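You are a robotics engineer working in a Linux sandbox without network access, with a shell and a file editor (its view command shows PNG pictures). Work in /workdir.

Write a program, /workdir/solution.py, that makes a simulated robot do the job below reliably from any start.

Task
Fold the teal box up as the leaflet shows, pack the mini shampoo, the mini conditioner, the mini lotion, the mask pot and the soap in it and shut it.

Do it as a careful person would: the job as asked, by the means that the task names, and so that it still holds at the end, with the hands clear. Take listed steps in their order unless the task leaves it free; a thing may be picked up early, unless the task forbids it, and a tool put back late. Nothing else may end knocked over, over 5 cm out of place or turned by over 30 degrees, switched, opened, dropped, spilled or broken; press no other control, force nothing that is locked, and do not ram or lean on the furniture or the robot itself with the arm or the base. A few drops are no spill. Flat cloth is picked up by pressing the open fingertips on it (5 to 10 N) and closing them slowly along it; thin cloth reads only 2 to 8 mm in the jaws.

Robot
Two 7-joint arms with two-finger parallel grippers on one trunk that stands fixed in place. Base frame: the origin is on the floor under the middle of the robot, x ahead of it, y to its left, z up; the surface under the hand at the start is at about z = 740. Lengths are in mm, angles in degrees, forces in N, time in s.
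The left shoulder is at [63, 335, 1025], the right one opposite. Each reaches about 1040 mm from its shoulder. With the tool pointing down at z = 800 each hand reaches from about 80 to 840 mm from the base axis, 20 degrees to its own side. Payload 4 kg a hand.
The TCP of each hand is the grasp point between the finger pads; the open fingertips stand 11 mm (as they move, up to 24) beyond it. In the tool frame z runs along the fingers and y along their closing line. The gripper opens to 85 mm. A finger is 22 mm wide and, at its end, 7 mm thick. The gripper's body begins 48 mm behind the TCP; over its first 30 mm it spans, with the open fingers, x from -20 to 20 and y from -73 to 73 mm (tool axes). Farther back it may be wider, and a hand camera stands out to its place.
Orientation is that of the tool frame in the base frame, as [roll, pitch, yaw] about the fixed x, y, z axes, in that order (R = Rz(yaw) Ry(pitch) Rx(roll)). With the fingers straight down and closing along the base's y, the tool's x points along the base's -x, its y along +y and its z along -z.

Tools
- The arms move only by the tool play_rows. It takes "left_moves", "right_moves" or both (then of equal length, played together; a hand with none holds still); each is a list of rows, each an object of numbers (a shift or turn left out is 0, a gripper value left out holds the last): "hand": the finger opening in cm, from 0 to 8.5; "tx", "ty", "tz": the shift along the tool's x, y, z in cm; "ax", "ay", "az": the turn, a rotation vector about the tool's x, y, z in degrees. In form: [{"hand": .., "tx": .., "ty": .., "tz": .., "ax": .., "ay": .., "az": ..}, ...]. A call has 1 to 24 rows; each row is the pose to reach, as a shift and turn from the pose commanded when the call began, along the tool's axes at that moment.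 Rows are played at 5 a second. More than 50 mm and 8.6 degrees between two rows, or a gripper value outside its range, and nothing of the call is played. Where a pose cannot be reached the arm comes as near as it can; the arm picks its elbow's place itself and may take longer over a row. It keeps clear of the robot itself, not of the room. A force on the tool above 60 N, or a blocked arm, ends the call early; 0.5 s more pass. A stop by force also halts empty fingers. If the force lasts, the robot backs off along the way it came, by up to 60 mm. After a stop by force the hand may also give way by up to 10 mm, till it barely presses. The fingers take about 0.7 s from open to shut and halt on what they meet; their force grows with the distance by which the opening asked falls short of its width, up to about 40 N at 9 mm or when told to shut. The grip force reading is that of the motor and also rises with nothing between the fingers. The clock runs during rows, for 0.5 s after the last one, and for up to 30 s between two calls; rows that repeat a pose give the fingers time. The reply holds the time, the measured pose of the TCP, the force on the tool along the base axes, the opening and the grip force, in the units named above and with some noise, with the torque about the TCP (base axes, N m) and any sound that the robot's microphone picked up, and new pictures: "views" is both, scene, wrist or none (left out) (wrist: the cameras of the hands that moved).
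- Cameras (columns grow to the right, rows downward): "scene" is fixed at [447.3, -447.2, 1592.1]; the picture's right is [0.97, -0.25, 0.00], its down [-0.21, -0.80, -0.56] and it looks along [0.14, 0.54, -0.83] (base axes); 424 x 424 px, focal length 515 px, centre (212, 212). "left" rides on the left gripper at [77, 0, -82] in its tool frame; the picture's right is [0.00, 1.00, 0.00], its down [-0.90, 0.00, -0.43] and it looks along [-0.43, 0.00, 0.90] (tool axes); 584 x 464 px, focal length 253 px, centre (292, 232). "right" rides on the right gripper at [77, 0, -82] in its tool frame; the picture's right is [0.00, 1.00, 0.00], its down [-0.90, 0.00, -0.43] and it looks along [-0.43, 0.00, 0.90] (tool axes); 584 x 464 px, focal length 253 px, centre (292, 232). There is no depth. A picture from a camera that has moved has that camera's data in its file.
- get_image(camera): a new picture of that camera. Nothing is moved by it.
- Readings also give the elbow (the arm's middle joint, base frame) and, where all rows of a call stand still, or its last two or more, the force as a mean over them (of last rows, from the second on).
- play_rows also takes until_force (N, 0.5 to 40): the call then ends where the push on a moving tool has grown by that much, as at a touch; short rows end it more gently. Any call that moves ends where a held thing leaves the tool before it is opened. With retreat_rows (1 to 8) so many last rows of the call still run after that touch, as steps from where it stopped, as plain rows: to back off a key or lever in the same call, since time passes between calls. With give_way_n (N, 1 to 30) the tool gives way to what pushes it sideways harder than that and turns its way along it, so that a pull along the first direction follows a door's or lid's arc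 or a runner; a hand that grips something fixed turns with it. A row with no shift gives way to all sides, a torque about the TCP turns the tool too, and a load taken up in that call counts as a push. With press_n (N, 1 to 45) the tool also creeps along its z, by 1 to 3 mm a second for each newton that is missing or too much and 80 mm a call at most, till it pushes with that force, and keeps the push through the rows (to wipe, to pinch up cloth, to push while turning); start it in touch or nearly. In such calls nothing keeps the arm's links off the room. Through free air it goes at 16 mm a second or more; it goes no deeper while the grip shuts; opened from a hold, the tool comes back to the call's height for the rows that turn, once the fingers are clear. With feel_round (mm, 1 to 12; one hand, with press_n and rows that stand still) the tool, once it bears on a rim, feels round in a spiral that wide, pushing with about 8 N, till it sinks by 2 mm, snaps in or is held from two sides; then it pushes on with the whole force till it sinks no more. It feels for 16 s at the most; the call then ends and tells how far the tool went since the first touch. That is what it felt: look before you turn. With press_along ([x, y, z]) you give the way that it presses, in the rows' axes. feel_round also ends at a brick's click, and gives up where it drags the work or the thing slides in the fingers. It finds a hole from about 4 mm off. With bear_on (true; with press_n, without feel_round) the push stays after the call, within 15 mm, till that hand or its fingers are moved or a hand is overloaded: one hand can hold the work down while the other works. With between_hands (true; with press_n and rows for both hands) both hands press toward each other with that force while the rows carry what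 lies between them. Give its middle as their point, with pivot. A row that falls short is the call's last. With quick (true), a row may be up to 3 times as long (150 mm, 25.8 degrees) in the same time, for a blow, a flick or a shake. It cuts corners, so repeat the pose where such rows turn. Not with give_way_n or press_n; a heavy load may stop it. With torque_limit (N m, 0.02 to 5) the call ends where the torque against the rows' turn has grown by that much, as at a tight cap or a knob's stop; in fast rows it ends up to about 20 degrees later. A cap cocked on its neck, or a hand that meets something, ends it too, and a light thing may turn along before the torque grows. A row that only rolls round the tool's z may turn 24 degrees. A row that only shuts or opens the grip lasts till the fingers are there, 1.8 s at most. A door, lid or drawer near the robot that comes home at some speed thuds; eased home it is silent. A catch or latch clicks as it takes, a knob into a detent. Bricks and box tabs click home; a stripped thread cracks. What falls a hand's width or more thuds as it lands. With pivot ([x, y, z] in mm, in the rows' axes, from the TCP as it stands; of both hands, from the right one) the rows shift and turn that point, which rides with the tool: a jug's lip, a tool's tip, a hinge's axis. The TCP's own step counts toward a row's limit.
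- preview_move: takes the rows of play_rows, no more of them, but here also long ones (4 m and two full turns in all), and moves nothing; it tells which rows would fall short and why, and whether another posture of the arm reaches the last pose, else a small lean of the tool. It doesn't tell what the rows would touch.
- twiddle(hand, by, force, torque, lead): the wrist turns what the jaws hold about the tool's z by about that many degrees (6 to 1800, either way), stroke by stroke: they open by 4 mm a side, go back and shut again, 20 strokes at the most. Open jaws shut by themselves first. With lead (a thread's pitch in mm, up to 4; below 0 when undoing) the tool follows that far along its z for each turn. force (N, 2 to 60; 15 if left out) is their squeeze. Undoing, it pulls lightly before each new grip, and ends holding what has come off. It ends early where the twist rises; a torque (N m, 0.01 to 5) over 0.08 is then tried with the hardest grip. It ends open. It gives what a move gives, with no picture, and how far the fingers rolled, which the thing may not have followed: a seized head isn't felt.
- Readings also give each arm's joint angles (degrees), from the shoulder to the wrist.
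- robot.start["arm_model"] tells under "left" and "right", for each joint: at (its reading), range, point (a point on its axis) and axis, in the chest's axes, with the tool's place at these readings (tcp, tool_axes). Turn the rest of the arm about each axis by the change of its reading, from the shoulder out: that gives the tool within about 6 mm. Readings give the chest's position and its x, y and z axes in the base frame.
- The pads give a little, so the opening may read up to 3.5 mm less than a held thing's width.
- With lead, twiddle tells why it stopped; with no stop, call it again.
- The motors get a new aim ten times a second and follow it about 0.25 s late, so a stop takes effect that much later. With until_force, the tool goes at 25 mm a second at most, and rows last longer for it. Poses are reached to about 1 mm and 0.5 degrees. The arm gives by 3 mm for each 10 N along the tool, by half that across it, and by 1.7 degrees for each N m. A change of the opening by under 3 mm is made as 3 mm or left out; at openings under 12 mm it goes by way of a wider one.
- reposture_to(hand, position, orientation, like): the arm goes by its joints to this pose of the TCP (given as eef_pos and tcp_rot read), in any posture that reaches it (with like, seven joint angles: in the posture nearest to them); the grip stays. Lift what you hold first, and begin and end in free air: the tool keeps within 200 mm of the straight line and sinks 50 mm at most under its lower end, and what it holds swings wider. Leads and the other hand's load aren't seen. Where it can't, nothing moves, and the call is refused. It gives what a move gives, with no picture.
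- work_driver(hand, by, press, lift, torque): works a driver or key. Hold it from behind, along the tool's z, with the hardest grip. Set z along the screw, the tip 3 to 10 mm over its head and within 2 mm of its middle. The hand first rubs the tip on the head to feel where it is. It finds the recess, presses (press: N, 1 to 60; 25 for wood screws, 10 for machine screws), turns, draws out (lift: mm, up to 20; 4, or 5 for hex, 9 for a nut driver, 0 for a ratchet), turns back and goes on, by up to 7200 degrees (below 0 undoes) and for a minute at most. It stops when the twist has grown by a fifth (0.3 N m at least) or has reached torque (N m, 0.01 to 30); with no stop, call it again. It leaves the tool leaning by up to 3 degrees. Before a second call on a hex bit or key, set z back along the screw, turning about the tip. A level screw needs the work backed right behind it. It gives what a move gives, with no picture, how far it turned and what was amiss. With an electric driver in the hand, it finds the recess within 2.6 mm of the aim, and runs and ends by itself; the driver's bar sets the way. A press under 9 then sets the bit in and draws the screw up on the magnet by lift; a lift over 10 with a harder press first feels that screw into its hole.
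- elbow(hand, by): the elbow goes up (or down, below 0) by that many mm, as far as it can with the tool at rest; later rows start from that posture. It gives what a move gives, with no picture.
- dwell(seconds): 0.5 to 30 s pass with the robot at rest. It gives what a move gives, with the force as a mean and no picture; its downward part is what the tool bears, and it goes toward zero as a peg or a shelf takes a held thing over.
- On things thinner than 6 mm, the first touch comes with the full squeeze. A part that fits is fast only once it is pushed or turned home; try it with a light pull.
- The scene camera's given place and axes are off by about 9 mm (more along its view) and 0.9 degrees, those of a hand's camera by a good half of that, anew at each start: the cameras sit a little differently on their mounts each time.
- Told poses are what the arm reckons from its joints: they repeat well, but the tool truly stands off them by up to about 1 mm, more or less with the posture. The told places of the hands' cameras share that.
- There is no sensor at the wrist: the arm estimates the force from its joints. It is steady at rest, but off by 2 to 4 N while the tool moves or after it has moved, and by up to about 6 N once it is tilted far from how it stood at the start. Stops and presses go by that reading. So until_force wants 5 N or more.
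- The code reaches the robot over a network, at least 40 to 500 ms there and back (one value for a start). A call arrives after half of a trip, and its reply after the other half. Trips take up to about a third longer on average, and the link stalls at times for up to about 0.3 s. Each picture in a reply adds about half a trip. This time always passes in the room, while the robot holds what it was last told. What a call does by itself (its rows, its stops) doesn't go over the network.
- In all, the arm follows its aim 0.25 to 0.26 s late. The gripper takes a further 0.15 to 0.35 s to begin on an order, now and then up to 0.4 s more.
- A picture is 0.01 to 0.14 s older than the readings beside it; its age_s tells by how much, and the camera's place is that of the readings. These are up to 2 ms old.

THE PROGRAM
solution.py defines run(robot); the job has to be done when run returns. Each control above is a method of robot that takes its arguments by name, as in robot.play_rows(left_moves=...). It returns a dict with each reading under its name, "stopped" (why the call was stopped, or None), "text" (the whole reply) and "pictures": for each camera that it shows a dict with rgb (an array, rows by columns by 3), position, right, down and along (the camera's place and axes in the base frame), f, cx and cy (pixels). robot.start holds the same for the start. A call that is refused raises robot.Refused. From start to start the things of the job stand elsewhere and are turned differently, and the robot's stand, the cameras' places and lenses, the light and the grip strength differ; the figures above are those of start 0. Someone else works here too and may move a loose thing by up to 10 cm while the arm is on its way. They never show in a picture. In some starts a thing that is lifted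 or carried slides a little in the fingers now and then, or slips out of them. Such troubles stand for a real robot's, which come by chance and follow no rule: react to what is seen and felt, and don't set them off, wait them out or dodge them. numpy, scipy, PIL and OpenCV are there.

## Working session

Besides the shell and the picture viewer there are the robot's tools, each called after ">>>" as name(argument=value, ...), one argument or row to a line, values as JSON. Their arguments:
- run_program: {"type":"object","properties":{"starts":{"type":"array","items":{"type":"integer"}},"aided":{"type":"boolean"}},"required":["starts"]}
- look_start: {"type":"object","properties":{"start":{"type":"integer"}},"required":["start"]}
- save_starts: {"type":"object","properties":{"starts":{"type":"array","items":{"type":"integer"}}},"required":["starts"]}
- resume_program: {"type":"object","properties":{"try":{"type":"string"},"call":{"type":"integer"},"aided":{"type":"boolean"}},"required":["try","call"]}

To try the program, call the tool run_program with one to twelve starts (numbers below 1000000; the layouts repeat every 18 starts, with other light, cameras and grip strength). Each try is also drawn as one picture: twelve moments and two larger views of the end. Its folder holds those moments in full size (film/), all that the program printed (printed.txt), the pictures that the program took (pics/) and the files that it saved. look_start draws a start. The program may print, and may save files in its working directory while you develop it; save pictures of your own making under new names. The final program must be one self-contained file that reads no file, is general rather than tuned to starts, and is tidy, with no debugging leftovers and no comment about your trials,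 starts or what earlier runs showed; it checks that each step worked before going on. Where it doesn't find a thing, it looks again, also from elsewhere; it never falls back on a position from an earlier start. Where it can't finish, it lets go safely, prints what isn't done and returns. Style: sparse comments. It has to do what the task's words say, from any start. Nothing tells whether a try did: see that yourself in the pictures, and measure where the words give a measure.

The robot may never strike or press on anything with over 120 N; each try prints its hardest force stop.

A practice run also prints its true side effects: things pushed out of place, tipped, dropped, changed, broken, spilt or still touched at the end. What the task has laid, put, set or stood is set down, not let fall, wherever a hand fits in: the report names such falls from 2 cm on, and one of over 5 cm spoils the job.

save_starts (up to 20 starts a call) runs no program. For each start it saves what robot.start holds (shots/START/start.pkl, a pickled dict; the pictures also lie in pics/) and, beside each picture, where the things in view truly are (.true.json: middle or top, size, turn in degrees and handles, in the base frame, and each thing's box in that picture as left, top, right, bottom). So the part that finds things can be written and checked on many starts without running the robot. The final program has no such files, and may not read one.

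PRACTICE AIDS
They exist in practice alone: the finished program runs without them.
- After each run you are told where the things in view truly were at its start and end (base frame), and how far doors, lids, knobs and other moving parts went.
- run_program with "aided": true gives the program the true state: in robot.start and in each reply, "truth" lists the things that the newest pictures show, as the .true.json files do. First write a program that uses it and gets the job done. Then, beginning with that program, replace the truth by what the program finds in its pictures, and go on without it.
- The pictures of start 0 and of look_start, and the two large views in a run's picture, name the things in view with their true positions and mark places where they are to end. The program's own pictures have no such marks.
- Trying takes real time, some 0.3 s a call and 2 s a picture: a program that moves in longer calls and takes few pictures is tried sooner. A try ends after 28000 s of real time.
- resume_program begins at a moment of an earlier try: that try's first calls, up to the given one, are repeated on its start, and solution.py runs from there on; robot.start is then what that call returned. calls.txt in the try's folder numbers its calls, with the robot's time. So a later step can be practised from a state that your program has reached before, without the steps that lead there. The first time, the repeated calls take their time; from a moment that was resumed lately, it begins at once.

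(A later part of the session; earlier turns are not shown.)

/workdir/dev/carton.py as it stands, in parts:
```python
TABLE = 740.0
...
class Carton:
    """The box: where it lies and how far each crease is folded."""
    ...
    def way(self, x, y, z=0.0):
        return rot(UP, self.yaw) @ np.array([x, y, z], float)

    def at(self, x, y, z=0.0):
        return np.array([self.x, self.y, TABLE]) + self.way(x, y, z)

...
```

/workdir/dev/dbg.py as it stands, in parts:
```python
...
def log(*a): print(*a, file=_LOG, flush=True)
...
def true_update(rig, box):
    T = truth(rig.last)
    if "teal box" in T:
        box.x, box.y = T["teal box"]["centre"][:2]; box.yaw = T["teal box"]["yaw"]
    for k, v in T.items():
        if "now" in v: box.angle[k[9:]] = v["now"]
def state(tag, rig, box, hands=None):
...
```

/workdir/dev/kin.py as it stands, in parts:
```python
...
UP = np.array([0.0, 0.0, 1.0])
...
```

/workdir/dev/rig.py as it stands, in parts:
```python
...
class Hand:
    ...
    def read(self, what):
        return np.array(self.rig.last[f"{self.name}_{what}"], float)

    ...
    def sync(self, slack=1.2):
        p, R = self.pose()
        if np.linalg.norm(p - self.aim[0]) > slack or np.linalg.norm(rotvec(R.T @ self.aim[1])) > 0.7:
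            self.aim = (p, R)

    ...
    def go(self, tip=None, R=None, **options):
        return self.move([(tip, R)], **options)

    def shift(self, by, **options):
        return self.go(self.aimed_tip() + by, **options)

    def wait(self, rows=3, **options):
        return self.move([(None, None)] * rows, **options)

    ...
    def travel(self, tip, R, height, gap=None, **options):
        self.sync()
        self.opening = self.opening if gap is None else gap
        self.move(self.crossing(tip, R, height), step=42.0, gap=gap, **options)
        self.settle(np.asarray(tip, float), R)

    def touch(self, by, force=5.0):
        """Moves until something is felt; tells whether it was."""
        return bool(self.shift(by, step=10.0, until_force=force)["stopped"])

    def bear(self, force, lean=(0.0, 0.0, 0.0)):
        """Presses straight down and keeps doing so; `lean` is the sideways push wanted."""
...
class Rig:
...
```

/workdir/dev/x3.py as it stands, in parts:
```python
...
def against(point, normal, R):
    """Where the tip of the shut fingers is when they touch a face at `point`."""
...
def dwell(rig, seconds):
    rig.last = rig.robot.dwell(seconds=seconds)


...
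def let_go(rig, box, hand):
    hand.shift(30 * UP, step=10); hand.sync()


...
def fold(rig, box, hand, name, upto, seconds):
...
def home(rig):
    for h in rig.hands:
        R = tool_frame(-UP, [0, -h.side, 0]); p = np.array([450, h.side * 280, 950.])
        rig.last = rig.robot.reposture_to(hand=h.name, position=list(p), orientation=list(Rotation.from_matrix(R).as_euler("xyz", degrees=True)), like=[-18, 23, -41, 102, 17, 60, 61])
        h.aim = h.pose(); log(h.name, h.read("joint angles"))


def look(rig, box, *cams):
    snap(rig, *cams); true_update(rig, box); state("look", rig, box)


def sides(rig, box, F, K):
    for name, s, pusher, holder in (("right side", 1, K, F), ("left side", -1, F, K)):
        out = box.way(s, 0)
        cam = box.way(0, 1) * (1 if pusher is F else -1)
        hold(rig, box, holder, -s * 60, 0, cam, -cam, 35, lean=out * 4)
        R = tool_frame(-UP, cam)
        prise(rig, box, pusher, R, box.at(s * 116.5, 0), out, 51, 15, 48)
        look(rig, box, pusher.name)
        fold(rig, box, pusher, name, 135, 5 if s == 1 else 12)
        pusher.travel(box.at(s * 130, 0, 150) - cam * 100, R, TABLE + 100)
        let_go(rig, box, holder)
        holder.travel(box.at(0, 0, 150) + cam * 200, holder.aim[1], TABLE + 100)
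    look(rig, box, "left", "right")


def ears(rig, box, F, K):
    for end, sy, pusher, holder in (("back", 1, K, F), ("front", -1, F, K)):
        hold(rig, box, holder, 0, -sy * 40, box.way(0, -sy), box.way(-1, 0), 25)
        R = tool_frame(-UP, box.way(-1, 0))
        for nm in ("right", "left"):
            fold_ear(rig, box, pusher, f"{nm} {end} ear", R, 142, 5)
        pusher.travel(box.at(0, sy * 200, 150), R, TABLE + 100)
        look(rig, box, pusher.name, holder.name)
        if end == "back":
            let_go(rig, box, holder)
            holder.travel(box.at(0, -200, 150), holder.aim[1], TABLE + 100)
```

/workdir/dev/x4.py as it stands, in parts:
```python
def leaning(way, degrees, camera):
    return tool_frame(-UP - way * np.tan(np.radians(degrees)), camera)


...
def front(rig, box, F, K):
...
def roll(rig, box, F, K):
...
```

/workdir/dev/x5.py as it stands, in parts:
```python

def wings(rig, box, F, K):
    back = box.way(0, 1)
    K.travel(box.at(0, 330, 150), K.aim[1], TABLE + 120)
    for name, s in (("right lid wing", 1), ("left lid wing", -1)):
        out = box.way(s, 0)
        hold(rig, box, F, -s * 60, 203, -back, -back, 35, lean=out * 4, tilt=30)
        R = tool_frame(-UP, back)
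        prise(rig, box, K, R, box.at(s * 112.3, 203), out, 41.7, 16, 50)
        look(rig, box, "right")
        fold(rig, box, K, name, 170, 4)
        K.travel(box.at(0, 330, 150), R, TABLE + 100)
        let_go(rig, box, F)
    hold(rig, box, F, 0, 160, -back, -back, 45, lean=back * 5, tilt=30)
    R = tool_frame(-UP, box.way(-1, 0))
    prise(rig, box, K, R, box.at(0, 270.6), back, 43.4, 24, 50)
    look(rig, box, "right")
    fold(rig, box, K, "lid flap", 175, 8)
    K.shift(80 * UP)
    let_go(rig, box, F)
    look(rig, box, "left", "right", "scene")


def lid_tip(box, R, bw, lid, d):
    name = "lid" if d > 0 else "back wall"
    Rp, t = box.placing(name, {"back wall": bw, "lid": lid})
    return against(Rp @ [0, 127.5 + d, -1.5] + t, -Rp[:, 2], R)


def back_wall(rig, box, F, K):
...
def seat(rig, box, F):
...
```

```bash
cd /workdir/dev; python3 - <<'E'
import re
s=open('x3.py').read()
s=s.replace('fold(rig, box, pusher, name, 135, 5 if s == 1 else 12)','fold(rig, box, pusher, name, 156, 4)')
s=s.replace('R, 142, 5)','R, 162 if end == "back" else 156, 4)')
open('x3.py','w').write(s)
s=open('x5.py').read()
s=s.replace('def wings(rig, box, F, K):','def wings(rig, box, F, K, wing=170, flap=175):').replace('name, 170, 4)','name, wing, 4)').replace('"lid flap", 175, 8)','"lid flap", flap, 4)')
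open('x5.py','w').write(s)
E
cat > x6.py <<'E'


def shut(rig, box, F, K):
    back = box.way(0, 1)
    R = leaning(-back, 35, box.way(-1, 0))
    F.travel(against(box.at(0, -73.5, 64), UP, R), R, TABLE + 100, gap=0)
    F.touch(-20 * UP); F.bear(25); state("brace", rig, box)
    R = leaning(back, 55, back)
    p = lid_tip(box, R, 22, 0, 118)
    K.travel(p + back * 50, R, TABLE + 200, gap=0)
    def push(bw, lid, d, lean, deep):
        R = leaning(back, lean, back)
        K.go(lid_tip(box, R, bw, lid, d) - back * deep - UP * 5 * np.sin(np.radians(max(bw + lid - 90, 0))), R, step=8); state(str((bw, lid, d)), rig, box)
    for s in ((22, 0, 118, 55, 0), (35, 3, 118, 55, 0), (45, 6, 118, 50, 0), (55, 15, 118, 45, 0), (62, 22, 105, 45, 0), (68, 20, 80, 45, 1), (78, 15, 45, 45, 3), (88, 12, 20, 45, 5),
                                   (90, 20, 18, 45, 7), (90, 30, 18, 45, 7), (90, 40, 18, 45, 7), (90, 50, 18, 40, 7), (90, 60, 18, 30, 6), (90, 65, 18, 25, 6), (90, 70, 18, 20, 6), (90, 75, 18, 15, 5), (90, 80, 18, 10, 5)):
        push(*s)
    look(rig, box, "left", "right", "scene")
    F.shift(8 * UP - back * 6, step=5); F.sync(); F.shift(-back * 30); state("F away", rig, box)
    push(90, 90, 18, 0, 5)
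    R = leaning(-back, 25, -back)
    F.travel(against(box.at(0, -55, 80), UP, R), R, TABLE + 90)
    F.touch(-35 * UP); state("touch", rig, box)
    for f in (10, 25):
        F.wait(6, press_n=f, press_along=list(R.T @ -UP), bear_on=True); state("press %d" % f, rig, box)
    K.shift(60 * UP + back * 30); state("K off", rig, box)
    F.sync(); F.shift(20 * UP); F.shift(60 * UP - back * 100); state("F off", rig, box)
    dwell(rig, 10); state("later", rig, box)
    look(rig, box, "left", "right", "scene")
E
cat > r.py <<'E'


def run(robot):
    import os, time
    for n in range(10):
        try: os.mkdir(f"/tmp/slot{n}"); break
        except FileExistsError: pass
    wing, flap = ((160, 160), (160, 140), (153, 120))[n % 3]
    log("params", wing, flap, time.time())
    rig = Rig(robot); box = Carton(0, 0, 0); true_update(rig, box)
    F, K = rig.left, rig.right
    home(rig)
    sides(rig, box, F, K); ears(rig, box, F, K); front(rig, box, F, K); roll(rig, box, F, K)
    seat(rig, box, F); let_go(rig, box, K)
    wings(rig, box, F, K, wing, flap)
    back_wall(rig, box, F, K)
    shut(rig, box, F, K)
    log("end", time.time())
E
rm -rf /tmp/slot?; ./mk.sh kin.py rig.py carton.py dbg.py x3.py x4.py x5.py x6.py r.py; cat ../runs/013_start8/solution.py | tail -12
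```

```text
        if end == "back":
            let_go(rig, box, holder)
            holder.travel(box.at(0, -200, 150), holder.aim[1], TABLE + 100)


def run(robot):
    rig = Rig(robot); box = Carton(0, 0, 0); true_update(rig, box)
    F, K = rig.left, rig.right
    home(rig)
    sides(rig, box, F, K)
    ears(rig, box, F, K)
    look(rig, box, "scene")
```

>>> run_program(
  starts=[8,26,44],
  aided=true,
)

```text
start 8: the program crashed; ended at 296 s after 184 calls; force stops 1, the hardest at 75 N; side effects: gift pack inner is still touched; picture: runs/037_start8/film.png
truly, at the start (base frame, mm): teal box middle [466.0, 74.0, 741.0], turned 177.0 degrees; mini shampoo middle [488.0, 313.0, 750.0], turned 100.0 degrees; teal box inside top [466.0, 72.0, 743.0], turned 177.0 degrees; mini conditioner middle [642.0, 406.0, 750.0], turned 118.0 degrees; mini lotion middle [642.0, -330.0, 750.0], turned 2.0 degrees; mask pot middle [451.0, 391.0, 751.0], turned 144.0 degrees; soap middle [347.0, -370.0, 750.0], turned -76.0 degrees; teal box left lid wing middle [587.0, -135.0, 741.0], turned to 0.0 degrees (shut 90.0, open 0.0); teal box lid middle [456.0, -125.0, 741.0], turned to 0.0 degrees (shut 90.0, open 0.0); teal box lid flap middle [451.0, -218.0, 741.0], turned to 0.0 degrees (shut 90.0, open 0.0); teal box inner wall middle [474.0, 233.0, 741.0], turned to -0.0 degrees (shut 90.0, open 0.0); teal box back wall middle [461.0, -29.0, 741.0], turned to -0.0 degrees (shut 90.0, open 0.0); teal box left back ear middle [603.0, -35.0, 741.0], turned to 0.0 degrees (shut 90.0, open 0.0); teal box wall top middle [473.0, 205.0, 741.0], turned to -0.0 degrees (shut 90.0, open 0.0); teal box front wall middle [471.0, 176.0, 741.0],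 turned to -0.0 degrees (shut 90.0, open 0.0); teal box right front ear middle [329.0, 183.0, 741.0], turned to -0.0 degrees (shut 90.0, open 0.0)
truly, at the end (base frame, mm): teal box middle [578.0, -175.0, 746.0], turned -122.0 degrees; mini shampoo middle [488.0, 313.0, 750.0], turned 100.0 degrees; teal box inside top [579.0, -176.0, 748.0], turned -122.0 degrees; mini conditioner middle [642.0, 406.0, 750.0], turned 118.0 degrees; mask pot middle [451.0, 391.0, 751.0], turned 144.0 degrees; soap middle [347.0, -370.0, 750.0], turned -76.0 degrees; teal box inner wall middle [506.0, -130.0, 790.0], turned to 48.7 degrees (shut 90.0, open 0.0); teal box wall top middle [484.0, -116.0, 781.0], turned to 71.6 degrees (shut 90.0, open 0.0); teal box front wall middle [498.0, -125.0, 760.0], turned to 48.4 degrees (shut 90.0, open 0.0); teal box left front ear middle [569.0, -64.0, 769.0], turned to 105.6 degrees (shut 90.0, open 0.0); teal box right front ear middle [473.0, -215.0, 769.0], turned to 103.5 degrees (shut 90.0, open 0.0); teal box left side middle [639.0, -74.0, 772.0], turned to 86.8 degrees (shut 90.0, open 0.0); teal box right side middle [514.0, -274.0, 772.0], turned to 87.4 degrees (shut 90.0, open 0.0); teal box left back ear middle [686.0, -137.0, 778.0], turned to 90.3 degrees (shut 90.0, open 0.0); teal box right back ear middle [591.0, -289.0, 778.0], turned to 90.1 degrees (shut 90.0, open 0.0); teal box back wall middle [664.0, -229.0, 755.0], turned to 5.1 degrees (shut 90.0, open 0.0)
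truly, parts that move: teal box left lid wing turns from 90 (shut) to 0 (open) degrees: 0 at the start, 0 to 0 on the way, 0 at the end; teal box lid turns from 90 (shut) to 0 (open) degrees: 0 at the start, -0.1 to 2.5 on the way, 0.1 at the end; teal box lid flap turns from 90 (shut) to 0 (open) degrees: 0 at the start, 0 to 0 on the way, 0 at the end; teal box inner wall turns from 90 (shut) to 0 (open) degrees: -0 at the start, -0 to 61.3 on the way, 48.7 at the end; teal box back wall turns from 90 (shut) to 0 (open) degrees: -0 at the start, -0 to 16.3 on the way, 5.1 at the end; teal box left back ear turns from 90 (shut) to 0 (open) degrees: 0 at the start, -17.5 to 156.7 on the way, 90.3 at the end; teal box wall top turns from 90 (shut) to 0 (open) degrees: -0 at the start, -0 to 97.9 on the way, 71.6 at the end; teal box front wall turns from 90 (shut) to 0 (open) degrees: -0 at the start, -0.1 to 90.5 on the way, 48.4 at the end
Traceback (most recent call last):
  File "solution.py", line 642, in run
    wings(rig, box, F, K, wing, flap)
    ~~~~~^^^^^^^^^^^^^^^^^^^^^^^^^^^^
  File "solution.py", line 545, in wings
    hold(rig, box, F, -s * 60, 203, -back, -back, 35, lean=out * 4, tilt=30)
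    ~~~~^^^^^^^^^^^^^^^^^^^^^^^^^^^^^^^^^^^^^^^^^^^^^^^^^^^^^^^^^^^^^^^^^^^^
  File "solution.py", line 374, in hold
    hand.travel(box.at(x, y, 18), R, TABLE + 100, gap=0)
    ~~~~~~~~~~~^^^^^^^^^^^^^^^^^^^^^^^^^^^^^^^^^^^^^^^^^
  File "solution.py", line 187, in travel
    self.settle(np.asarray(tip, float), R)
    ~~~~~~~~~~~^^^^^^^^^^^^^^^^^^^^^^^^^^^
  File "solution.py", line 151, in settle
    raise Trouble(f"the {self.name} hand cannot reach {np.round(tip)}")
<run_path>.Trouble: the left hand cannot reach [ 512. -133.  758.]

start 26: the program crashed; ended at 341 s after 182 calls; force stops 1, the hardest at 77 N; side effects: gift pack inner is still touched; picture: runs/037_start26/film.png
truly, at the start (base frame, mm): teal box middle [466.0, 73.0, 741.0], turned 177.0 degrees; mini shampoo middle [488.0, 313.0, 750.0], turned 100.0 degrees; teal box inside top [466.0, 72.0, 743.0], turned 177.0 degrees; mini conditioner middle [642.0, 406.0, 750.0], turned 118.0 degrees; mini lotion middle [642.0, -331.0, 750.0], turned 2.0 degrees; mask pot middle [452.0, 391.0, 751.0], turned 144.0 degrees; soap middle [347.0, -370.0, 750.0], turned -76.0 degrees; teal box inner wall middle [474.0, 233.0, 741.0], turned to -0.0 degrees (shut 90.0, open 0.0); teal box wall top middle [473.0, 204.0, 741.0], turned to -0.0 degrees (shut 90.0, open 0.0); teal box lid middle [456.0, -126.0, 741.0], turned to 0.0 degrees (shut 90.0, open 0.0); teal box front wall middle [471.0, 176.0, 741.0], turned to -0.0 degrees (shut 90.0, open 0.0); teal box lid flap middle [451.0, -218.0, 741.0], turned to 0.0 degrees (shut 90.0, open 0.0); teal box left front ear middle [613.0, 169.0, 741.0], turned to -0.0 degrees (shut 90.0, open 0.0); teal box right lid wing middle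 [324.0, -122.0, 741.0], turned to 0.0 degrees (shut 90.0, open 0.0); teal box back wall middle [461.0, -29.0, 741.0], turned to -0.0 degrees (shut 90.0, open 0.0); teal box left lid wing middle [587.0, -135.0, 741.0], turned to 0.0 degrees (shut 90.0, open 0.0)
truly, at the end (base frame, mm): teal box middle [579.0, -183.0, 748.0], turned -123.0 degrees; mini shampoo middle [488.0, 313.0, 750.0], turned 100.0 degrees; teal box inside top [580.0, -183.0, 749.0], turned -123.0 degrees; mini conditioner middle [642.0, 406.0, 750.0], turned 118.0 degrees; mini lotion middle [657.0, -346.0, 750.0], turned -24.0 degrees; mask pot middle [452.0, 391.0, 751.0], turned 144.0 degrees; soap middle [347.0, -370.0, 750.0], turned -76.0 degrees; teal box inner wall middle [500.0, -131.0, 785.0], turned to 48.6 degrees (shut 90.0, open 0.0); teal box wall top middle [480.0, -118.0, 773.0], turned to 75.6 degrees (shut 90.0, open 0.0); teal box front wall middle [497.0, -129.0, 755.0], turned to 37.6 degrees (shut 90.0, open 0.0); teal box left front ear middle [569.0, -70.0, 769.0], turned to 100.8 degrees (shut 90.0, open 0.0); teal box right front ear middle [471.0, -218.0, 769.0], turned to 98.8 degrees (shut 90.0, open 0.0); teal box left side middle [641.0, -83.0, 773.0], turned to 86.8 degrees (shut 90.0, open 0.0); teal box right side middle [513.0, -280.0, 773.0], turned to 87.9 degrees (shut 90.0, open 0.0); teal box left back ear middle [687.0, -146.0, 781.0], turned to 90.6 degrees (shut 90.0, open 0.0); teal box right back ear middle [590.0, -296.0, 780.0], turned to 90.1 degrees (shut 90.0, open 0.0)
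truly, parts that move: teal box inner wall turns from 90 (shut) to 0 (open) degrees: -0 at the start, -0 to 64.1 on the way, 48.6 at the end; teal box wall top turns from 90 (shut) to 0 (open) degrees: -0 at the start, -0 to 98.1 on the way, 75.6 at the end; teal box lid turns from 90 (shut) to 0 (open) degrees: 0 at the start, -0.1 to 0 on the way, -0.1 at the end; teal box front wall turns from 90 (shut) to 0 (open) degrees: -0 at the start, -0.1 to 90.5 on the way, 37.6 at the end; teal box lid flap turns from 90 (shut) to 0 (open) degrees: 0 at the start, 0 to 0 on the way, 0 at the end; teal box left front ear turns from 90 (shut) to 0 (open) degrees: -0 at the start, -17.9 to 149.9 on the way, 100.8 at the end; teal box right lid wing turns from 90 (shut) to 0 (open) degrees: 0 at the start, 0 to 0 on the way, 0 at the end; teal box back wall turns from 90 (shut) to 0 (open) degrees: -0 at the start, -0.1 to 0.2 on the way, -0.1 at the end
Traceback (most recent call last):
  File "solution.py", line 642, in run
    wings(rig, box, F, K, wing, flap)
    ~~~~~^^^^^^^^^^^^^^^^^^^^^^^^^^^^
  File "solution.py", line 545, in wings
    hold(rig, box, F, -s * 60, 203, -back, -back, 35, lean=out * 4, tilt=30)
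    ~~~~^^^^^^^^^^^^^^^^^^^^^^^^^^^^^^^^^^^^^^^^^^^^^^^^^^^^^^^^^^^^^^^^^^^^
  File "solution.py", line 374, in hold
    hand.travel(box.at(x, y, 18), R, TABLE + 100, gap=0)
    ~~~~~~~~~~~^^^^^^^^^^^^^^^^^^^^^^^^^^^^^^^^^^^^^^^^^
  File "solution.py", line 187, in travel
    self.settle(np.asarray(tip, float), R)
    ~~~~~~~~~~~^^^^^^^^^^^^^^^^^^^^^^^^^^^
  File "solution.py", line 151, in settle
    raise Trouble(f"the {self.name} hand cannot reach {np.round(tip)}")
<run_path>.Trouble: the left hand cannot reach [ 511. -133.  758.]

start 44: the program ran to its end; ended at 555 s after 325 calls; force stops 0; side effects: gift pack lid is still touched; picture: runs/037_start44/film.png
truly, at the start (base frame, mm): teal box middle [466.0, 73.0, 741.0], turned 177.0 degrees; mini shampoo middle [488.0, 313.0, 750.0], turned 100.0 degrees; teal box inside top [466.0, 72.0, 743.0], turned 177.0 degrees; mini conditioner middle [642.0, 406.0, 750.0], turned 118.0 degrees; mini lotion middle [642.0, -331.0, 750.0], turned 2.0 degrees; mask pot middle [452.0, 391.0, 751.0], turned 144.0 degrees; soap middle [347.0, -370.0, 750.0], turned -76.0 degrees; teal box left lid wing middle [587.0, -135.0, 741.0], turned to 0.0 degrees (shut 90.0, open 0.0); teal box lid middle [456.0, -126.0, 741.0], turned to 0.0 degrees (shut 90.0, open 0.0); teal box lid flap middle [451.0, -218.0, 741.0], turned to 0.0 degrees (shut 90.0, open 0.0); teal box back wall middle [461.0, -29.0, 741.0], turned to -0.0 degrees (shut 90.0, open 0.0); teal box left back ear middle [603.0, -35.0, 741.0], turned to 0.0 degrees (shut 90.0, open 0.0); teal box right lid wing middle [324.0, -122.0, 741.0], turned to 0.0 degrees (shut 90.0, open 0.0); teal box inner wall middle [474.0, 233.0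, 741.0], turned to -0.0 degrees (shut 90.0, open 0.0); teal box left side middle [608.0, 66.0, 741.0], turned to 0.0 degrees (shut 90.0, open 0.0); teal box wall top middle [473.0, 204.0, 741.0], turned to -0.0 degrees (shut 90.0, open 0.0)
truly, at the end (base frame, mm): teal box middle [454.0, 230.0, 741.0], turned 177.0 degrees; teal box inside top [454.0, 228.0, 743.0], turned 177.0 degrees; mini conditioner middle [642.0, 406.0, 750.0], turned 118.0 degrees; mini lotion middle [642.0, -331.0, 750.0], turned 2.0 degrees; mask pot middle [451.0, 393.0, 751.0], turned 143.0 degrees; soap middle [347.0, -370.0, 750.0], turned -76.0 degrees; teal box lid flap middle [444.0, 55.0, 914.0], turned to 79.3 degrees (shut 90.0, open 0.0); teal box lid middle [446.0, 81.0, 841.0], turned to 1.2 degrees (shut 90.0, open 0.0); teal box inner wall middle [460.0, 326.0, 801.0], turned to 33.7 degrees (shut 90.0, open 0.0); teal box wall top middle [461.0, 343.0, 780.0], turned to 56.6 degrees (shut 90.0, open 0.0); teal box front wall middle [460.0, 325.0, 759.0], turned to 42.6 degrees (shut 90.0, open 0.0); teal box left lid wing middle [559.0, 89.0, 855.0], turned to 89.4 degrees (shut 90.0, open 0.0); teal box right lid wing middle [336.0, 102.0, 855.0], turned to 92.8 degrees (shut 90.0, open 0.0); teal box right front ear middle [365.0, 310.0, 773.0], turned to 87.0 degrees (shut 90.0, open 0.0); teal box back wall middle [449.0, 138.0, 762.0], turned to 53.2 degrees (shut 90.0, open 0.0); teal box right side middle [332.0, 237.0, 766.0], turned to 76.0 degrees (shut 90.0, open 0.0)
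truly, parts that move: teal box left lid wing turns from 90 (shut) to 0 (open) degrees: 0 at the start, 0 to 154.2 on the way, 89.4 at the end; teal box lid turns from 90 (shut) to 0 (open) degrees: 0 at the start, -0.8 to 11.1 on the way, 1.2 at the end; teal box lid flap turns from 90 (shut) to 0 (open) degrees: 0 at the start, 0 to 137.5 on the way, 79.3 at the end; teal box back wall turns from 90 (shut) to 0 (open) degrees: -0 at the start, -0.2 to 98.7 on the way, 53.2 at the end; teal box left back ear turns from 90 (shut) to 0 (open) degrees: 0 at the start, 0 to 0.7 on the way, 0.6 at the end; teal box right lid wing turns from 90 (shut) to 0 (open) degrees: 0 at the start, 0 to 159.5 on the way, 92.8 at the end; teal box inner wall turns from 90 (shut) to 0 (open) degrees: -0 at the start, -0 to 61.6 on the way, 33.7 at the end; teal box left side turns from 90 (shut) to 0 (open) degrees: 0 at the start, 0 to 2.3 on the way, 0.2 at the end
```

```bash
cd /workdir/runs; for d in $(ls | tail -3); do echo $d; grep "params\|^end" $d/log.txt; done
```

```text
037_start26
params 153 120 1798180965.3387926
037_start44
params 160 140 1798180964.9319434
end 1798181597.4526923
037_start8
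params 160 160 1798180964.7087247
```

```bash
cd /workdir/runs; cut -c1-260 037_start8/log.txt | grep -v "^right_\|^chest\|^left_\|^\['\|outer tip"
```

```text
params 160 160 1798180964.7087247
left [-22.2  22.5 -39.7 103.4  16.3  60.1  66.4]
right [-21.6  22.  -38.7 103.6  15.7  59.7  67. ]
hold             t=18 box=[466.0, 74.0, 741.0],177.0,0  |l [-59.8  -0.1   6.6] F[-2.7 -0.3 33.9] |r [ -1.8 354.4 199.3] F[-1.4 -0.3  0.4]
pressed          t=25 box=[466.0, 74.0, 741.0],177.0,0  |l [-59.8  -0.1   6.6] F[-3.  -0.4 33.6] |r [171.8   0.7   0.5] F[13.3  2.5  3. ]
prised           t=29 box=[466.0, 74.0, 741.0],177.0,0 rs=53 |l [-60.3  -0.2   6.6] F[-3.4 -0.3 33.4] |r [151.7   0.7  40.4] F[10.5  2.9  6. ]
free             t=30 box=[467.0, 74.0, 741.0],177.0,0 rs=22 |l [-59.3  -0.1   6.6] F[-3.2 -0.3 33.9] |r [181.3   0.8  38.1] F[-1.3  1.6  1.8]
look             t=30 box=[467.0, 74.0, 741.0],177.0,0 rs=22 |l [-59.3  -0.1   6.6] F[-3.2 -0.3 33.9] |r [181.3   0.8  38.1] F[-1.3  1.6  1.8]
folded 156       t=36 box=[467.0, 74.0, 741.0],177.0,0 rbe=-17 rfe=-17 rs=143 |l [-59.4  -0.1   6.6] F[-3.6 -0.3 33.4] |r [95.2 -0.7 21.6] F[14.6  5.  11.1]
dwelt            t=41 box=[467.0, 74.0, 741.0],177.0,0 rbe=-28 rfe=-28 rs=147 |l [-59.5  -0.1   6.6] F[-4.2 -0.4 33. ] |r [93.5 -0.9 20. ] F[12.4  3.6  8.1]
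free             t=44 box=[467.0, 74.0, 741.0],177.0,0 rbe=-12 rfe=-12 rs=84 |l [-59.5  -0.1   6.6] F[-3.9 -0.6 33.5] |r [152.1   0.2  32.8] F[-1.8  0.1 -2.2]
hold             t=58 box=[462.0, 76.0, 741.0],177.0,0 rbe=-12 rfe=-12 rs=84 |l [  -4.7 -197.8  150. ] F[ 0.6  0.4 -0.3] |r [55.2  1.5  7.2] F[ 2.3  3.2 34.7]
pressed          t=64 box=[462.0, 76.0, 741.0],177.0,0 ls=3 rbe=-12 rfe=-12 rs=84 |l [-171.6   -0.7    2.8] F[-13.7   2.3   0.4] |r [55.1  1.5  7.2] F[ 2.4  3.2 35. ]
prised           t=68 box=[462.0, 76.0, 741.0],177.0,0 ls=59 rbe=-12 rfe=-12 rs=84 |l [-147.6   -0.6   43.4] F[-7.2  0.2  3. ] |r [55.2  1.4  7.1] F[ 2.4  3.1 34.8]
free             t=69 box=[462.0, 76.0, 741.0],177.0,0 ls=26 rbe=-12 rfe=-12 rs=84 |l [-176.4    0.    37.1] F[0.9 0.  0.3] |r [55.2  1.4  7.2] F[ 2.2  2.8 33.8]
look             t=69 box=[462.0, 76.0, 741.0],177.0,0 ls=26 rbe=-12 rfe=-12 rs=84 |l [-176.4    0.    37.1] F[0.9 0.  0.3] |r [55.2  1.4  7.2] F[ 2.2  2.8 33.8]
folded 156       t=75 box=[462.0, 76.0, 741.0],177.0,0 lbe=-11 lfe=-11 ls=140 rbe=-12 rfe=-12 rs=84 |l [-94.3  -0.9  24.1] F[-8.6 -0.6  5.4] |r [55.1  1.4  7.1] F[ 2.2  3.  34.7]
dwelt            t=80 box=[462.0, 76.0, 741.0],177.0,0 lbe=-18 lfe=-18 ls=143 rbe=-12 rfe=-12 rs=84 |l [-93.2  -0.8  22.9] F[-7.4 -1.5  5.5] |r [55.2  1.4  7.1] F[ 2.3  3.  34.6]
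free             t=83 box=[462.0, 76.0, 741.0],177.0,0 lbe=-5 lfe=-5 ls=82 rbe=-12 rfe=-12 rs=84 |l [-153.1    0.1   33.1] F[-0.2  1.5 -2.7] |r [55.1  1.4  7.2] F[ 2.2  3.2 34.8]
look             t=91 box=[462.0, 73.0, 742.0],178.0,0 lbe=-5 lfe=-5 ls=82 rbe=-12 |l [-132.4 -101.1  149.1] F[-0.7 -0.6 -0.9] |r [  3.7 196.6 149.8] F[-1.4  0.2  0.5]
hold             t=100 box=[462.0, 73.0, 741.0],178.0,0 lfe=-5 ls=82 rfe=-12 rs=84 |l [ -0.1 -40.4   3. ] F[ 0.2  0.5 24.9] |r [  3.9 197.2 149.6] F[-1.5  0.5  0.9]
ear 30           t=105 box=[462.0, 73.0, 741.0],178.0,0 lfe=-5 ls=82 rbe=27 rfe=-12 rs=90 |l [ -0.2 -40.5   3.1] F[-0.   0.5 25.1] |r [107.8 123.9  17.7] F[ 2.1  1.3 -0.1]
ear 70           t=106 box=[462.0, 73.0, 741.0],178.0,0 lfe=-5 ls=82 rbe=68 rs=92 |l [ -0.1 -40.5   3.1] F[ 0.1  0.4 25.5] |r [ 77.7 105.7  18. ] F[1.3 2.  0.5]
ear 110          t=108 box=[462.0, 73.0, 741.0],178.0,0 lfe=-5 ls=82 rbe=108 rfe=-12 rs=91 |l [ -0.1 -40.5   3.1] F[ 0.1  0.4 25. ] |r [66.  72.4 17.5] F[-0.3  3.1  0.7]
ear 162          t=110 box=[462.0, 73.0, 741.0],178.0,0 lfe=-5 ls=82 rbe=156 rfe=-12 rs=81 |l [ -0.1 -40.5   3.1] F[-0.   0.6 25.1] |r [86.7 32.7 17.7] F[-1.7  2.   0.9]
free             t=118 box=[462.0, 73.0, 741.0],178.0,0 lfe=-5 ls=82 rbe=91 rfe=-12 rs=81 |l [ -0.2 -40.4   3.1] F[-0.   0.4 25.1] |r [ 80.2 108.6  78.4] F[-0.4  1.2 -0.7]
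ear 30           t=122 box=[462.0, 73.0, 741.0],178.0,0 lbe=25 lfe=-5 ls=90 rfe=-12 rs=81 |l [ -0.2 -40.4   3.1] F[-0.   0.5 25.1] |r [-107.3  124.    17.9] F[-2.1  0.  -0.4]
ear 70           t=124 box=[462.0, 73.0, 741.0],178.0,0 lbe=68 lfe=-5 ls=90 rs=81 |l [ -0.2 -40.4   3.1] F[-0.   0.6 24.9] |r [-76.6 106.4  17.7] F[-2.4  1.7 -0.6]
ear 110          t=126 box=[462.0, 73.0, 741.0],178.0,0 lbe=109 lfe=-5 ls=89 rfe=-12 rs=81 |l [ -0.2 -40.4   3.1] F[-0.1  0.5 24.8] |r [-64.8  72.7  18.3] F[-0.7  2.7  0.8]
ear 162          t=128 box=[462.0, 73.0, 741.0],178.0,0 lbe=157 lfe=-5 ls=78 rbe=91 rfe=-12 rs=81 |l [ -0.2 -40.4   3.1] F[-0.1  0.6 25.1] |r [-86.1  32.5  17.3] F[0.8 2.1 2.3]
free             t=136 box=[462.0, 73.0, 741.0],178.0,0 lbe=91 lfe=-5 ls=77 rfe=-12 rs=81 |l [ -0.2 -40.4   3.1] F[-0.   0.6 25. ] |r [-79.4 108.8  78. ] F[-0.5  1.3 -0.4]
look             t=138 box=[462.0, 73.0, 741.0],178.0,0 lbe=91 lfe=-5 ls=77 rbe=91 rfe=-12 rs=81 |l [ -0.2 -40.4   3.1] F[-0.   0.4 25. ] |r [ -0.2 200.3 149.5] F[-2.1 -0.2  0.5]
hold             t=148 box=[461.0, 74.0, 741.0],178.0,0 lbe=91 lfe=-5 ls=77 rbe=90 rs=81 |l [  -0.4 -199.7  149.8] F[ 0.9 -0.8  0.1] |r [-2.3 41.4  3.4] F[-1.3  1.5 23.5]
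ear 30           t=153 box=[461.0, 74.0, 741.0],178.0,0 lbe=91 ls=77 rbe=90 rfe=28 rs=90 |l [ 106.2 -123.4   18.1] F[ 3.1  0.1 -0.2] |r [-2.3 41.5  3.3] F[-1.   1.6 25.6]
ear 70           t=154 box=[461.0, 74.0, 741.0],178.0,0 lbe=91 ls=77 rbe=90 rfe=70 rs=92 |l [  76.3 -105.2   18.5] F[ 2.7  0.4 -1.2] |r [-2.3 41.5  3.3] F[-1.   1.7 25.6]
ear 110          t=156 box=[461.0, 74.0, 741.0],178.0,0 lbe=91 ls=77 rbe=90 rfe=111 rs=91 |l [ 64.9 -72.2  18.3] F[ 2.  -1.5 -0.4] |r [-2.3 41.5  3.3] F[-1.1  1.5 25.3]
ear 156          t=158 box=[461.0, 74.0, 741.0],178.0,0 lbe=91 ls=77 rbe=90 rfe=151 rs=83 |l [ 81.5 -36.3  18.1] F[-0.4 -0.3 -2.1] |r [-2.3 41.5  3.3] F[-1.3  1.6 25.6]
free             t=166 box=[461.0, 74.0, 741.0],178.0,0 lbe=91 ls=77 rbe=90 rfe=87 rs=82 |l [  74.8 -103.7   78.8] F[ 0.1  0.1 -0.8] |r [-2.3 41.5  3.3] F[-1.1  1.9 26.1]
ear 30           t=171 box=[461.0, 74.0, 741.0],178.0,0 lbe=91 lfe=27 ls=90 rbe=90 rs=82 |l [-106.9 -123.9   18. ] F[-1.8 -0.6 -0.8] |r [-2.3 41.5  3.3] F[-1.4  1.5 25.4]
ear 70           t=173 box=[461.0, 74.0, 741.0],178.0,0 lbe=91 lfe=70 ls=90 rbe=90 rs=82 |l [ -75.9 -105.6   17.7] F[-0.9  0.3 -1.9] |r [-2.3 41.5  3.3] F[-1.2  1.6 25.7]
ear 110          t=175 box=[461.0, 74.0, 741.0],178.0,0 lbe=91 lfe=108 ls=89 rbe=90 rs=82 |l [-64.1 -73.3  17. ] F[-0.8 -1.  -1.7] |r [-2.3 41.5  3.3] F[-1.3  1.4 25.5]
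ear 156          t=177 box=[461.0, 74.0, 741.0],178.0,0 lbe=91 lfe=150 ls=81 rbe=90 rs=82 |l [-80.4 -36.3  17.4] F[ 1.  -0.6  0.2] |r [-2.4 41.5  3.3] F[-1.3  1.6 25.7]
free             t=185 box=[461.0, 74.0, 741.0],178.0,0 lbe=91 lfe=86 ls=80 rbe=90 rs=82 |l [ -74.9 -103.4   78. ] F[ 1.  -0.9 -0.5] |r [-2.5 41.5  3.3] F[-1.3  1.8 25.8]
look             t=187 box=[461.0, 74.0, 741.0],178.0,0 lbe=91 lfe=86 ls=80 rbe=90 rfe=87 rs=82 |l [   0.1 -200.8  149.8] F[ 1.6  0.9 -0.3] |r [-2.4 41.5  3.3] F[-1.5  1.8 25.8]
hold             t=196 box=[460.0, 73.0, 741.0],178.0,0 lbe=91 lfe=86 ls=80 rbe=90 rfe=87 rs=82 |l [  -1.3 -201.3  149.8] F[2.  0.5 0. ] |r [-1.3 -1.2  8.2] F[ 0.8  5.8 38.2]
pressed          t=201 box=[460.0, 73.0, 741.0],178.0,0 lbe=91 lfe=86 ls=80 rbe=90 rfe=87 rs=82 |l [  -0.5 -188.5    0.4] F[  0.5 -13.8  -1.8] |r [-1.3 -1.2  8.2] F[ 0.9  5.9 38.4]
lift             t=203 box=[460.0, 73.0, 741.0],178.0,0 fw=1 iw=5 lbe=91 lfe=86 ls=80 rbe=90 rfe=87 rs=82 wt=5 |l [  -0.2 -187.2   11. ] F[  2.2 -14.9  -1.1]
lift             t=204 box=[460.0, 73.0, 741.0],178.0,0 fw=4 iw=10 lbe=91 lfe=86 ls=80 rbe=90 rfe=87 rs=82 wt=10 |l [  -0.3 -183.7   24.8] F[ -0.3 -13.9   2.2]
lift             t=205 box=[460.0, 73.0, 741.0],178.0,0 fw=6 iw=14 lbe=91 lfe=86 ls=80 rbe=90 rfe=87 rs=82 wt=14 |l [  -0.5 -179.4   33.9] F[  1.3 -13.8   2.5]
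lift             t=207 box=[460.0, 73.0, 741.0],178.0,0 fw=1 iw=15 lbe=91 lfe=86 ls=80 rbe=90 rfe=87 rs=82 wt=30 |l [  -0.3 -172.1   40. ] F[  2.3 -12.3   3.8]
lift             t=208 box=[460.0, 73.0, 741.0],178.0,0 iw=15 lbe=91 lfe=86 ls=80 rbe=90 rfe=87 rs=82 wt=42 |l [  -0.5 -164.1   45.6] F[  2.3 -10.5   6.3]
lift             t=209 box=[460.0, 73.0, 741.0],178.0,0 iw=15 lbe=91 lfe=86 ls=80 rbe=90 rfe=87 rs=82 wt=55 |l [  -0.2 -153.1   51.2] F[  4.7 -10.4  12. ]
free             t=211 box=[460.0, 73.0, 741.0],178.0,0 iw=2 lbe=91 lfe=86 ls=80 rbe=90 rfe=87 rs=82 wt=24 |l [  -0.4 -197.7   44.9] F[ 1.1  0.9 -0.5] |r [-1.4 -1.1  8.2] F[ 0.8  5.9 38.3]
look             t=211 box=[460.0, 73.0, 741.0],178.0,0 iw=2 lbe=91 lfe=86 ls=80 rbe=90 rfe=87 rs=82 wt=24 |l [  -0.4 -197.7   44.9] F[ 1.1  0.9 -0.5] |r [-1.4 -1.1  8.2] F[ 0.8  5.9 38.3]
curl             t=215 box=[460.0, 73.0, 741.0],178.0,0 iw=2 lbe=91 lfe=86 ls=80 rbe=90 rfe=87 rs=82 wt=24 |l [  -0.1 -189.     3.7] F[ 0.8 -0.6 -0.9]
curl             t=216 box=[460.0, 73.0, 741.0],178.0,0 fw=1 iw=5 lbe=91 lfe=86 ls=80 rbe=90 rfe=87 rs=82 wt=32 |l [  -0.9 -177.6   11. ] F[ 2.5 -2.9 -0.2]
curl             t=218 box=[460.0, 73.0, 741.0],178.0,0 fw=6 iw=9 lbe=91 lfe=86 ls=80 rbe=90 rfe=87 rs=82 wt=42 |l [  -0.5 -162.5   21.5] F[ 1.6 -4.8  0.4]
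curl             t=219 box=[460.0, 73.0, 741.0],178.0,0 fw=11 iw=11 lbe=91 lfe=86 ls=80 rbe=90 rfe=87 rs=82 wt=51 |l [   0.  -147.4   30.3] F[ 1.6 -5.6 -0.4]
curl             t=220 box=[460.0, 73.0, 741.0],178.0,0 fw=11 iw=12 lbe=91 lfe=86 ls=80 rbe=90 rfe=87 rs=82 wt=62 |l [  -0.4 -142.    31.6] F[  2.1 -10.8   0.6]
curl             t=221 box=[460.0, 73.0, 741.0],178.0,0 fw=1 iw=12 lbe=91 lfe=86 ls=80 rbe=90 rfe=87 rs=82 wt=74 |l [  -0.7 -142.4   21.3] F[ 1.7 -9.9  3.4]
curl             t=222 box=[460.0, 73.0, 741.0],178.0,0 iw=9 lbe=91 lfe=86 ls=80 rbe=90 rfe=87 rs=82 wt=70 |l [  -1.6 -143.3   10.6] F[ 0.2 -8.   2.7]
down             t=223 box=[460.0, 73.0, 741.0],178.0,0 fw=5 iw=9 lbe=91 lfe=86 ls=80 rbe=90 rfe=87 rs=82 wt=66 |l [  -1.2 -140.4    3.2] F[-0.2 -2.7  1.2]
pressed          t=225 box=[460.0, 73.0, 741.0],178.0,0 fw=6 iw=8 lbe=91 lfe=86 ls=80 rbe=90 rfe=87 rs=82 wt=68 |l [  -1.2 -139.5    3.3] F[  2.1 -21.4   2.5] |r [-1.6 -1.   8.1] F[ 1.2  6.8 40. ]
lift             t=226 box=[460.0, 73.0, 741.0],178.0,0 fw=9 iw=6 lbe=91 lfe=86 ls=80 rbe=90 rfe=87 rs=82 wt=66 |l [  -1.2 -138.7    6.3] F[  1.3 -20.2   1.3]
lift             t=227 box=[460.0, 72.0, 741.0],178.0,0 fw=13 iw=6 lbe=91 lfe=86 ls=80 rbe=90 rfe=87 rs=82 wt=62 |l [  -1.2 -137.8   10.2] F[  2.3 -19.7   0.6]
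lift             t=228 box=[460.0, 72.0, 741.0],178.0,0 fw=19 iw=5 lbe=91 lfe=86 ls=80 rbe=90 rfe=87 rs=82 wt=58 |l [  -1.4 -136.4   14.8] F[  2.7 -19.6   0.8]
lift             t=229 box=[460.0, 72.0, 741.0],178.0,0 fw=23 iw=5 lbe=91 lfe=86 ls=80 rbe=90 rfe=87 rs=82 wt=53 |l [  -1.4 -135.    18.6] F[  2.  -17.9   1.2]
lift             t=230 box=[460.0, 72.0, 741.0],178.0,0 fw=35 iw=4 lbe=91 lfe=86 ls=80 rbe=90 rfe=87 rs=82 wt=43 |l [  -1.6 -128.7   21.8] F[  0.8 -10.7   1.9]
lift             t=231 box=[460.0, 72.0, 741.0],178.0,0 fw=40 iw=4 lbe=91 lfe=86 ls=80 rbe=90 rfe=87 rs=82 wt=38 |l [  -1.6 -125.4   25.6] F[ 0.3 -9.   1.7]
lift             t=232 box=[460.0, 72.0, 741.0],178.0,0 fw=51 iw=4 lbe=91 lfe=86 ls=80 rbe=90 rfe=87 rs=82 wt=37 |l [  -0.7 -118.    30.6] F[ 0.3 -6.9 -0.5]
lift             t=233 box=[460.0, 72.0, 741.0],178.0,0 fw=60 iw=4 lbe=91 lfe=86 ls=80 rbe=90 rfe=87 rs=82 wt=36 |l [  -0.7 -111.2   35.4] F[ 0.5 -6.4 -0.4]
lift             t=234 box=[460.0, 72.0, 741.0],178.0,0 fw=70 iw=4 lbe=91 lfe=86 ls=80 rbe=90 rfe=87 rs=82 wt=36 |l [  -0.6 -104.    39.2] F[ 0.3 -4.5 -0.9]
free             t=236 box=[460.0, 72.0, 741.0],178.0,0 fw=32 iw=3 lbe=91 lfe=86 ls=80 rbe=90 rfe=87 rs=82 wt=36 |l [  -0.4 -141.3   39.1] F[ 2.7  0.5 -0.1] |r [-2.2 -0.9  8. ] F[ 1.   8.  40.5]
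look             t=236 box=[460.0, 72.0, 741.0],178.0,0 fw=32 iw=3 lbe=91 lfe=86 ls=80 rbe=90 rfe=87 wt=36 |l [  -0.4 -142.3   39.1] F[ 2.7  0.5 -0.1] |r [-2.2 -1.9  8. ] F[ 1.   8.  40.5]
hold             t=245 box=[459.0, 72.0, 741.0],178.0,0 fw=31 iw=3 lbe=91 lfe=86 ls=80 rbe=90 rfe=87 wt=36 |l [  -1.  -142.3   39.4] F[ 2.1  0.4 -0.3] |r [-1.6 25.3  8.1] F[ 1.   3.1 33.4]
(45, 38, 4, 39, 48, 48) t=250 box=[459.0, 72.0, 741.0],178.0,0 fw=44 iw=4 lbe=91 ls=80 rbe=90 rfe=87 rs=82 wt=40 |l [   0.3 -137.4   61.6] F[ 2.5 -2.2 -1.7] |r [-1.6 25.2  8.1] F[ 1.1  2.9 33.3]
   gap 48.0 0.1
(60, 42, 4, 39, 48, 48) t=252 box=[459.0, 72.0, 741.0],178.0,0 fw=57 iw=5 lbe=91 lfe=86 ls=80 rbe=90 rfe=87 wt=46 |l [   0.3 -111.8   68.9] F[ 0.1 -1.9 -1.5] |r [-1.6 25.2  8.1] F[ 1.   2.9 33.2]
   gap 48.0 0.1
(68, 48, 5, 39, 48, 48) t=253 box=[459.0, 72.0, 741.0],178.0,0 fw=64 iw=6 lbe=91 lfe=86 ls=80 rbe=90 rfe=87 wt=52 |l [  0.4 -93.9  67.4] F[ 0.1 -2.7  0.5] |r [-1.6 25.2  8.1] F[ 0.8  2.7 32.9]
   gap 48.0 0.0
(72, 56, 7, 39, 48, 48) t=254 box=[459.0, 72.0, 741.0],178.0,0 fw=73 iw=6 lbe=91 lfe=86 ls=80 rbe=90 rfe=87 wt=54 |l [  0.7 -78.1  67.2] F[-0.1 -3.5  0.6] |r [-1.6 25.2  8.1] F[ 1.   2.9 33.3]
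   gap 48.0 0.1
(74, 66, 10, 39, 44, 48) t=255 box=[459.0, 72.0, 741.0],178.0,0 fw=76 iw=8 lbe=91 lfe=86 ls=80 rbe=90 rfe=87 wt=61 |l [  0.5 -70.5  61. ] F[ 1.3 -2.1  2.2] |r [-1.6 25.2  8.1] F[ 1.2  3.2 33.3]
   gap 48.9 1.3
(75, 72, 12, 39, 37, 48) t=256 box=[459.0, 72.0, 741.0],178.0,0 fw=78 iw=10 lbe=91 lfe=89 ls=80 rbe=90 rfe=87 wt=67 |l [  0.4 -67.2  57.1] F[-0.2 -2.   2.7] |r [-1.6 25.2  8.1] F[ 1.1  3.4 33.8]
   gap 48.9 0.5
(76, 78, 14, 39, 30, 48) t=257 box=[459.0, 72.0, 741.0],178.0,0 fw=80 iw=13 lbe=91 lfe=94 ls=82 rbe=90 rfe=90 wt=71 |l [  0.3 -65.5  53.4] F[0.5 0.3 5.4] |r [-1.7 25.2  8.1] F[ 1.1  2.7 32.8]
   gap 49.1 2.0
(78, 81, 19, 39, 22, 48) t=258 box=[459.0, 72.0, 741.0],178.0,0 fw=82 iw=14 lbe=91 lfe=99 ls=84 rbe=90 rfe=95 wt=76 |l [  0.4 -62.9  50.5] F[ 3.  -0.7  4.8] |r [-1.7 25.2  8.1] F[ 0.9  2.5 32.5]
   gap 49.6 2.3
(80, 82, 24, 39, 16, 45) t=260 box=[459.0, 72.0, 741.0],178.0,0 fw=83 iw=14 lbe=91 lfe=99 ls=88 rbe=90 rfe=96 wt=83 |l [  0.1 -61.5  47.5] F[2.8 0.9 3.8] |r [-1.7 25.2  8.1] F[ 0.8  2.8 33.3]
   gap 46.3 1.9
(83, 81, 33, 39, 8, 45) t=261 box=[459.0, 72.0, 741.0],178.0,0 fw=86 iw=14 lbe=91 lfe=100 ls=91 rbe=90 rfe=97 wt=90 |l [  0.1 -59.9  43.5] F[1.5 0.9 3.7] |r [-1.7 25.2  8.1] F[ 0.9  2.6 32.9]
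   gap 46.3 1.1
(85, 80, 42, 39, 0, 41) t=262 box=[459.0, 72.0, 741.0],178.0,0 fw=86 iw=22 lbe=91 lfe=98 ls=92 rbe=90 rfe=95 wt=89 |l [ -0.2 -60.1  42.3] F[ 3.2 -4.5  9.2] |r [-1.7 25.2  8.1] F[ 0.8  2.9 32.8]
   gap 43.5 8.6
(87, 80, 52, 39, 0, 35) t=263 box=[459.0, 72.0, 741.0],178.0,0 fw=86 iw=29 lbe=91 lfe=98 ls=92 rbe=90 rfe=95 wt=86 |l [ -0.5 -60.7  40.1] F[ 3.6 -7.1 17.8] |r [-1.7 25.2  8.1] F[ 0.7  3.  33.1]
   gap 42.0 16.8
(88, 82, 62, 40, 0, 28) t=265 box=[459.0, 72.0, 741.0],178.0,0 fw=90 iw=43 lbe=91 lfe=91 ls=90 rbe=90 rfe=92 wt=95 |l [ -0.6 -62.7  26.8] F[-0.6 -6.5  6.1] |r [-1.7 25.2  8.1] F[ 1.4  3.9 35.1]
   gap 31.6 6.6
(89, 84, 72, 41, 0, 20) t=266 box=[459.0, 72.0, 741.0],178.0,0 fw=90 iw=56 lbe=91 lfe=91 ls=90 rbe=90 rfe=92 wt=98 |l [ -0.9 -67.2  22.8] F[ 0.5 -8.6 11.8] |r [-1.7 25.2  8.1] F[ 1.   3.  34.5]
   gap 22.8 10.2
pinch            t=267 box=[459.0, 72.0, 741.0],178.0,0 fw=90 iw=60 lbe=91 lfe=90 ls=90 rbe=90 rfe=90 wt=98 |l [ -1.  -68.5  22.3] F[ 3.5  2.7 19.6] |r [-1.7 25.2  8.1] F[ 1.   3.  34.6]
time: 267.1
left joints allow a turn about the tool's z of: [260.0, -210.0]
dwelt            t=270 box=[459.0, 72.0, 741.0],178.0,0 fw=89 iw=61 lbe=91 lfe=90 ls=90 rbe=90 rfe=90 wt=98 |l [ -1.  -69.1  22.4] F[ 3.5  1.7 19.9] |r [-1.8 25.2  8.1] F[ 0.8  3.1 34.5]
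look             t=270 box=[459.0, 72.0, 741.0],178.0,0 fw=89 iw=61 lbe=90 ls=90 rbe=90 rs=90 wt=98 |l [ -1.  -69.1  22.4] F[ 3.5  1.7 19.9] |r [-1.8 25.2  8.1] F[ 0.8  3.1 34.5]
open             t=273 box=[459.0, 72.0, 741.0],178.0,0 fw=88 iw=52 lbe=90 ls=90 rbe=90 rs=90 wt=95 |l [  0.6 -72.5  15.5] F[-2.2 -0.3  3.5] |r [-1.8 25.1  8.1] F[ 1.2  3.2 35.2]
up               t=274 box=[459.0, 72.0, 741.0],178.0,0 fw=51 iw=33 lbe=90 ls=83 rbe=90 rs=85 wt=56 |l [  0.6 -73.2 114.9] F[ 0.6  0.1 -1.5] |r [-1.9 25.1  8.1] F[ 1.2  3.2 34.9]
look             t=274 box=[459.0, 72.0, 741.0],178.0,0 fw=51 iw=33 lbe=90 lfe=86 ls=83 rbe=90 rfe=87 rs=85 wt=56 |l [  0.6 -73.2 114.9] F[ 0.6  0.1 -1.5] |r [-1.9 25.1  8.1] F[ 1.2  3.2 34.9]
touch            t=279 box=[459.0, 72.0, 741.0],178.0,0 fw=40 iw=36 lbe=90 lfe=86 ls=83 rbe=90 rfe=87 rs=85 wt=79 |l [  0.8 -74.   56.7] F[ 1.1 -3.   5.7]
seat             t=281 box=[459.0, 72.0, 741.0],178.0,0 fw=33 iw=36 lbe=90 lfe=96 ls=89 rbe=90 rfe=95 rs=90 wt=89 |l [  1.  -76.3  49.6] F[  9.6 -12.   43.4]
STOP stopped in row 2 (left hand): the force on the tool passed its limit at 75 N (the readings are from after the stop); the commanded pose is now the measured one
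STOP stopped in row 4 (left hand): the arm was blocked; the commanded pose is now the measured one
STOP stopped in row 4 (left hand): the arm was blocked; the commanded pose is now the measured one
```

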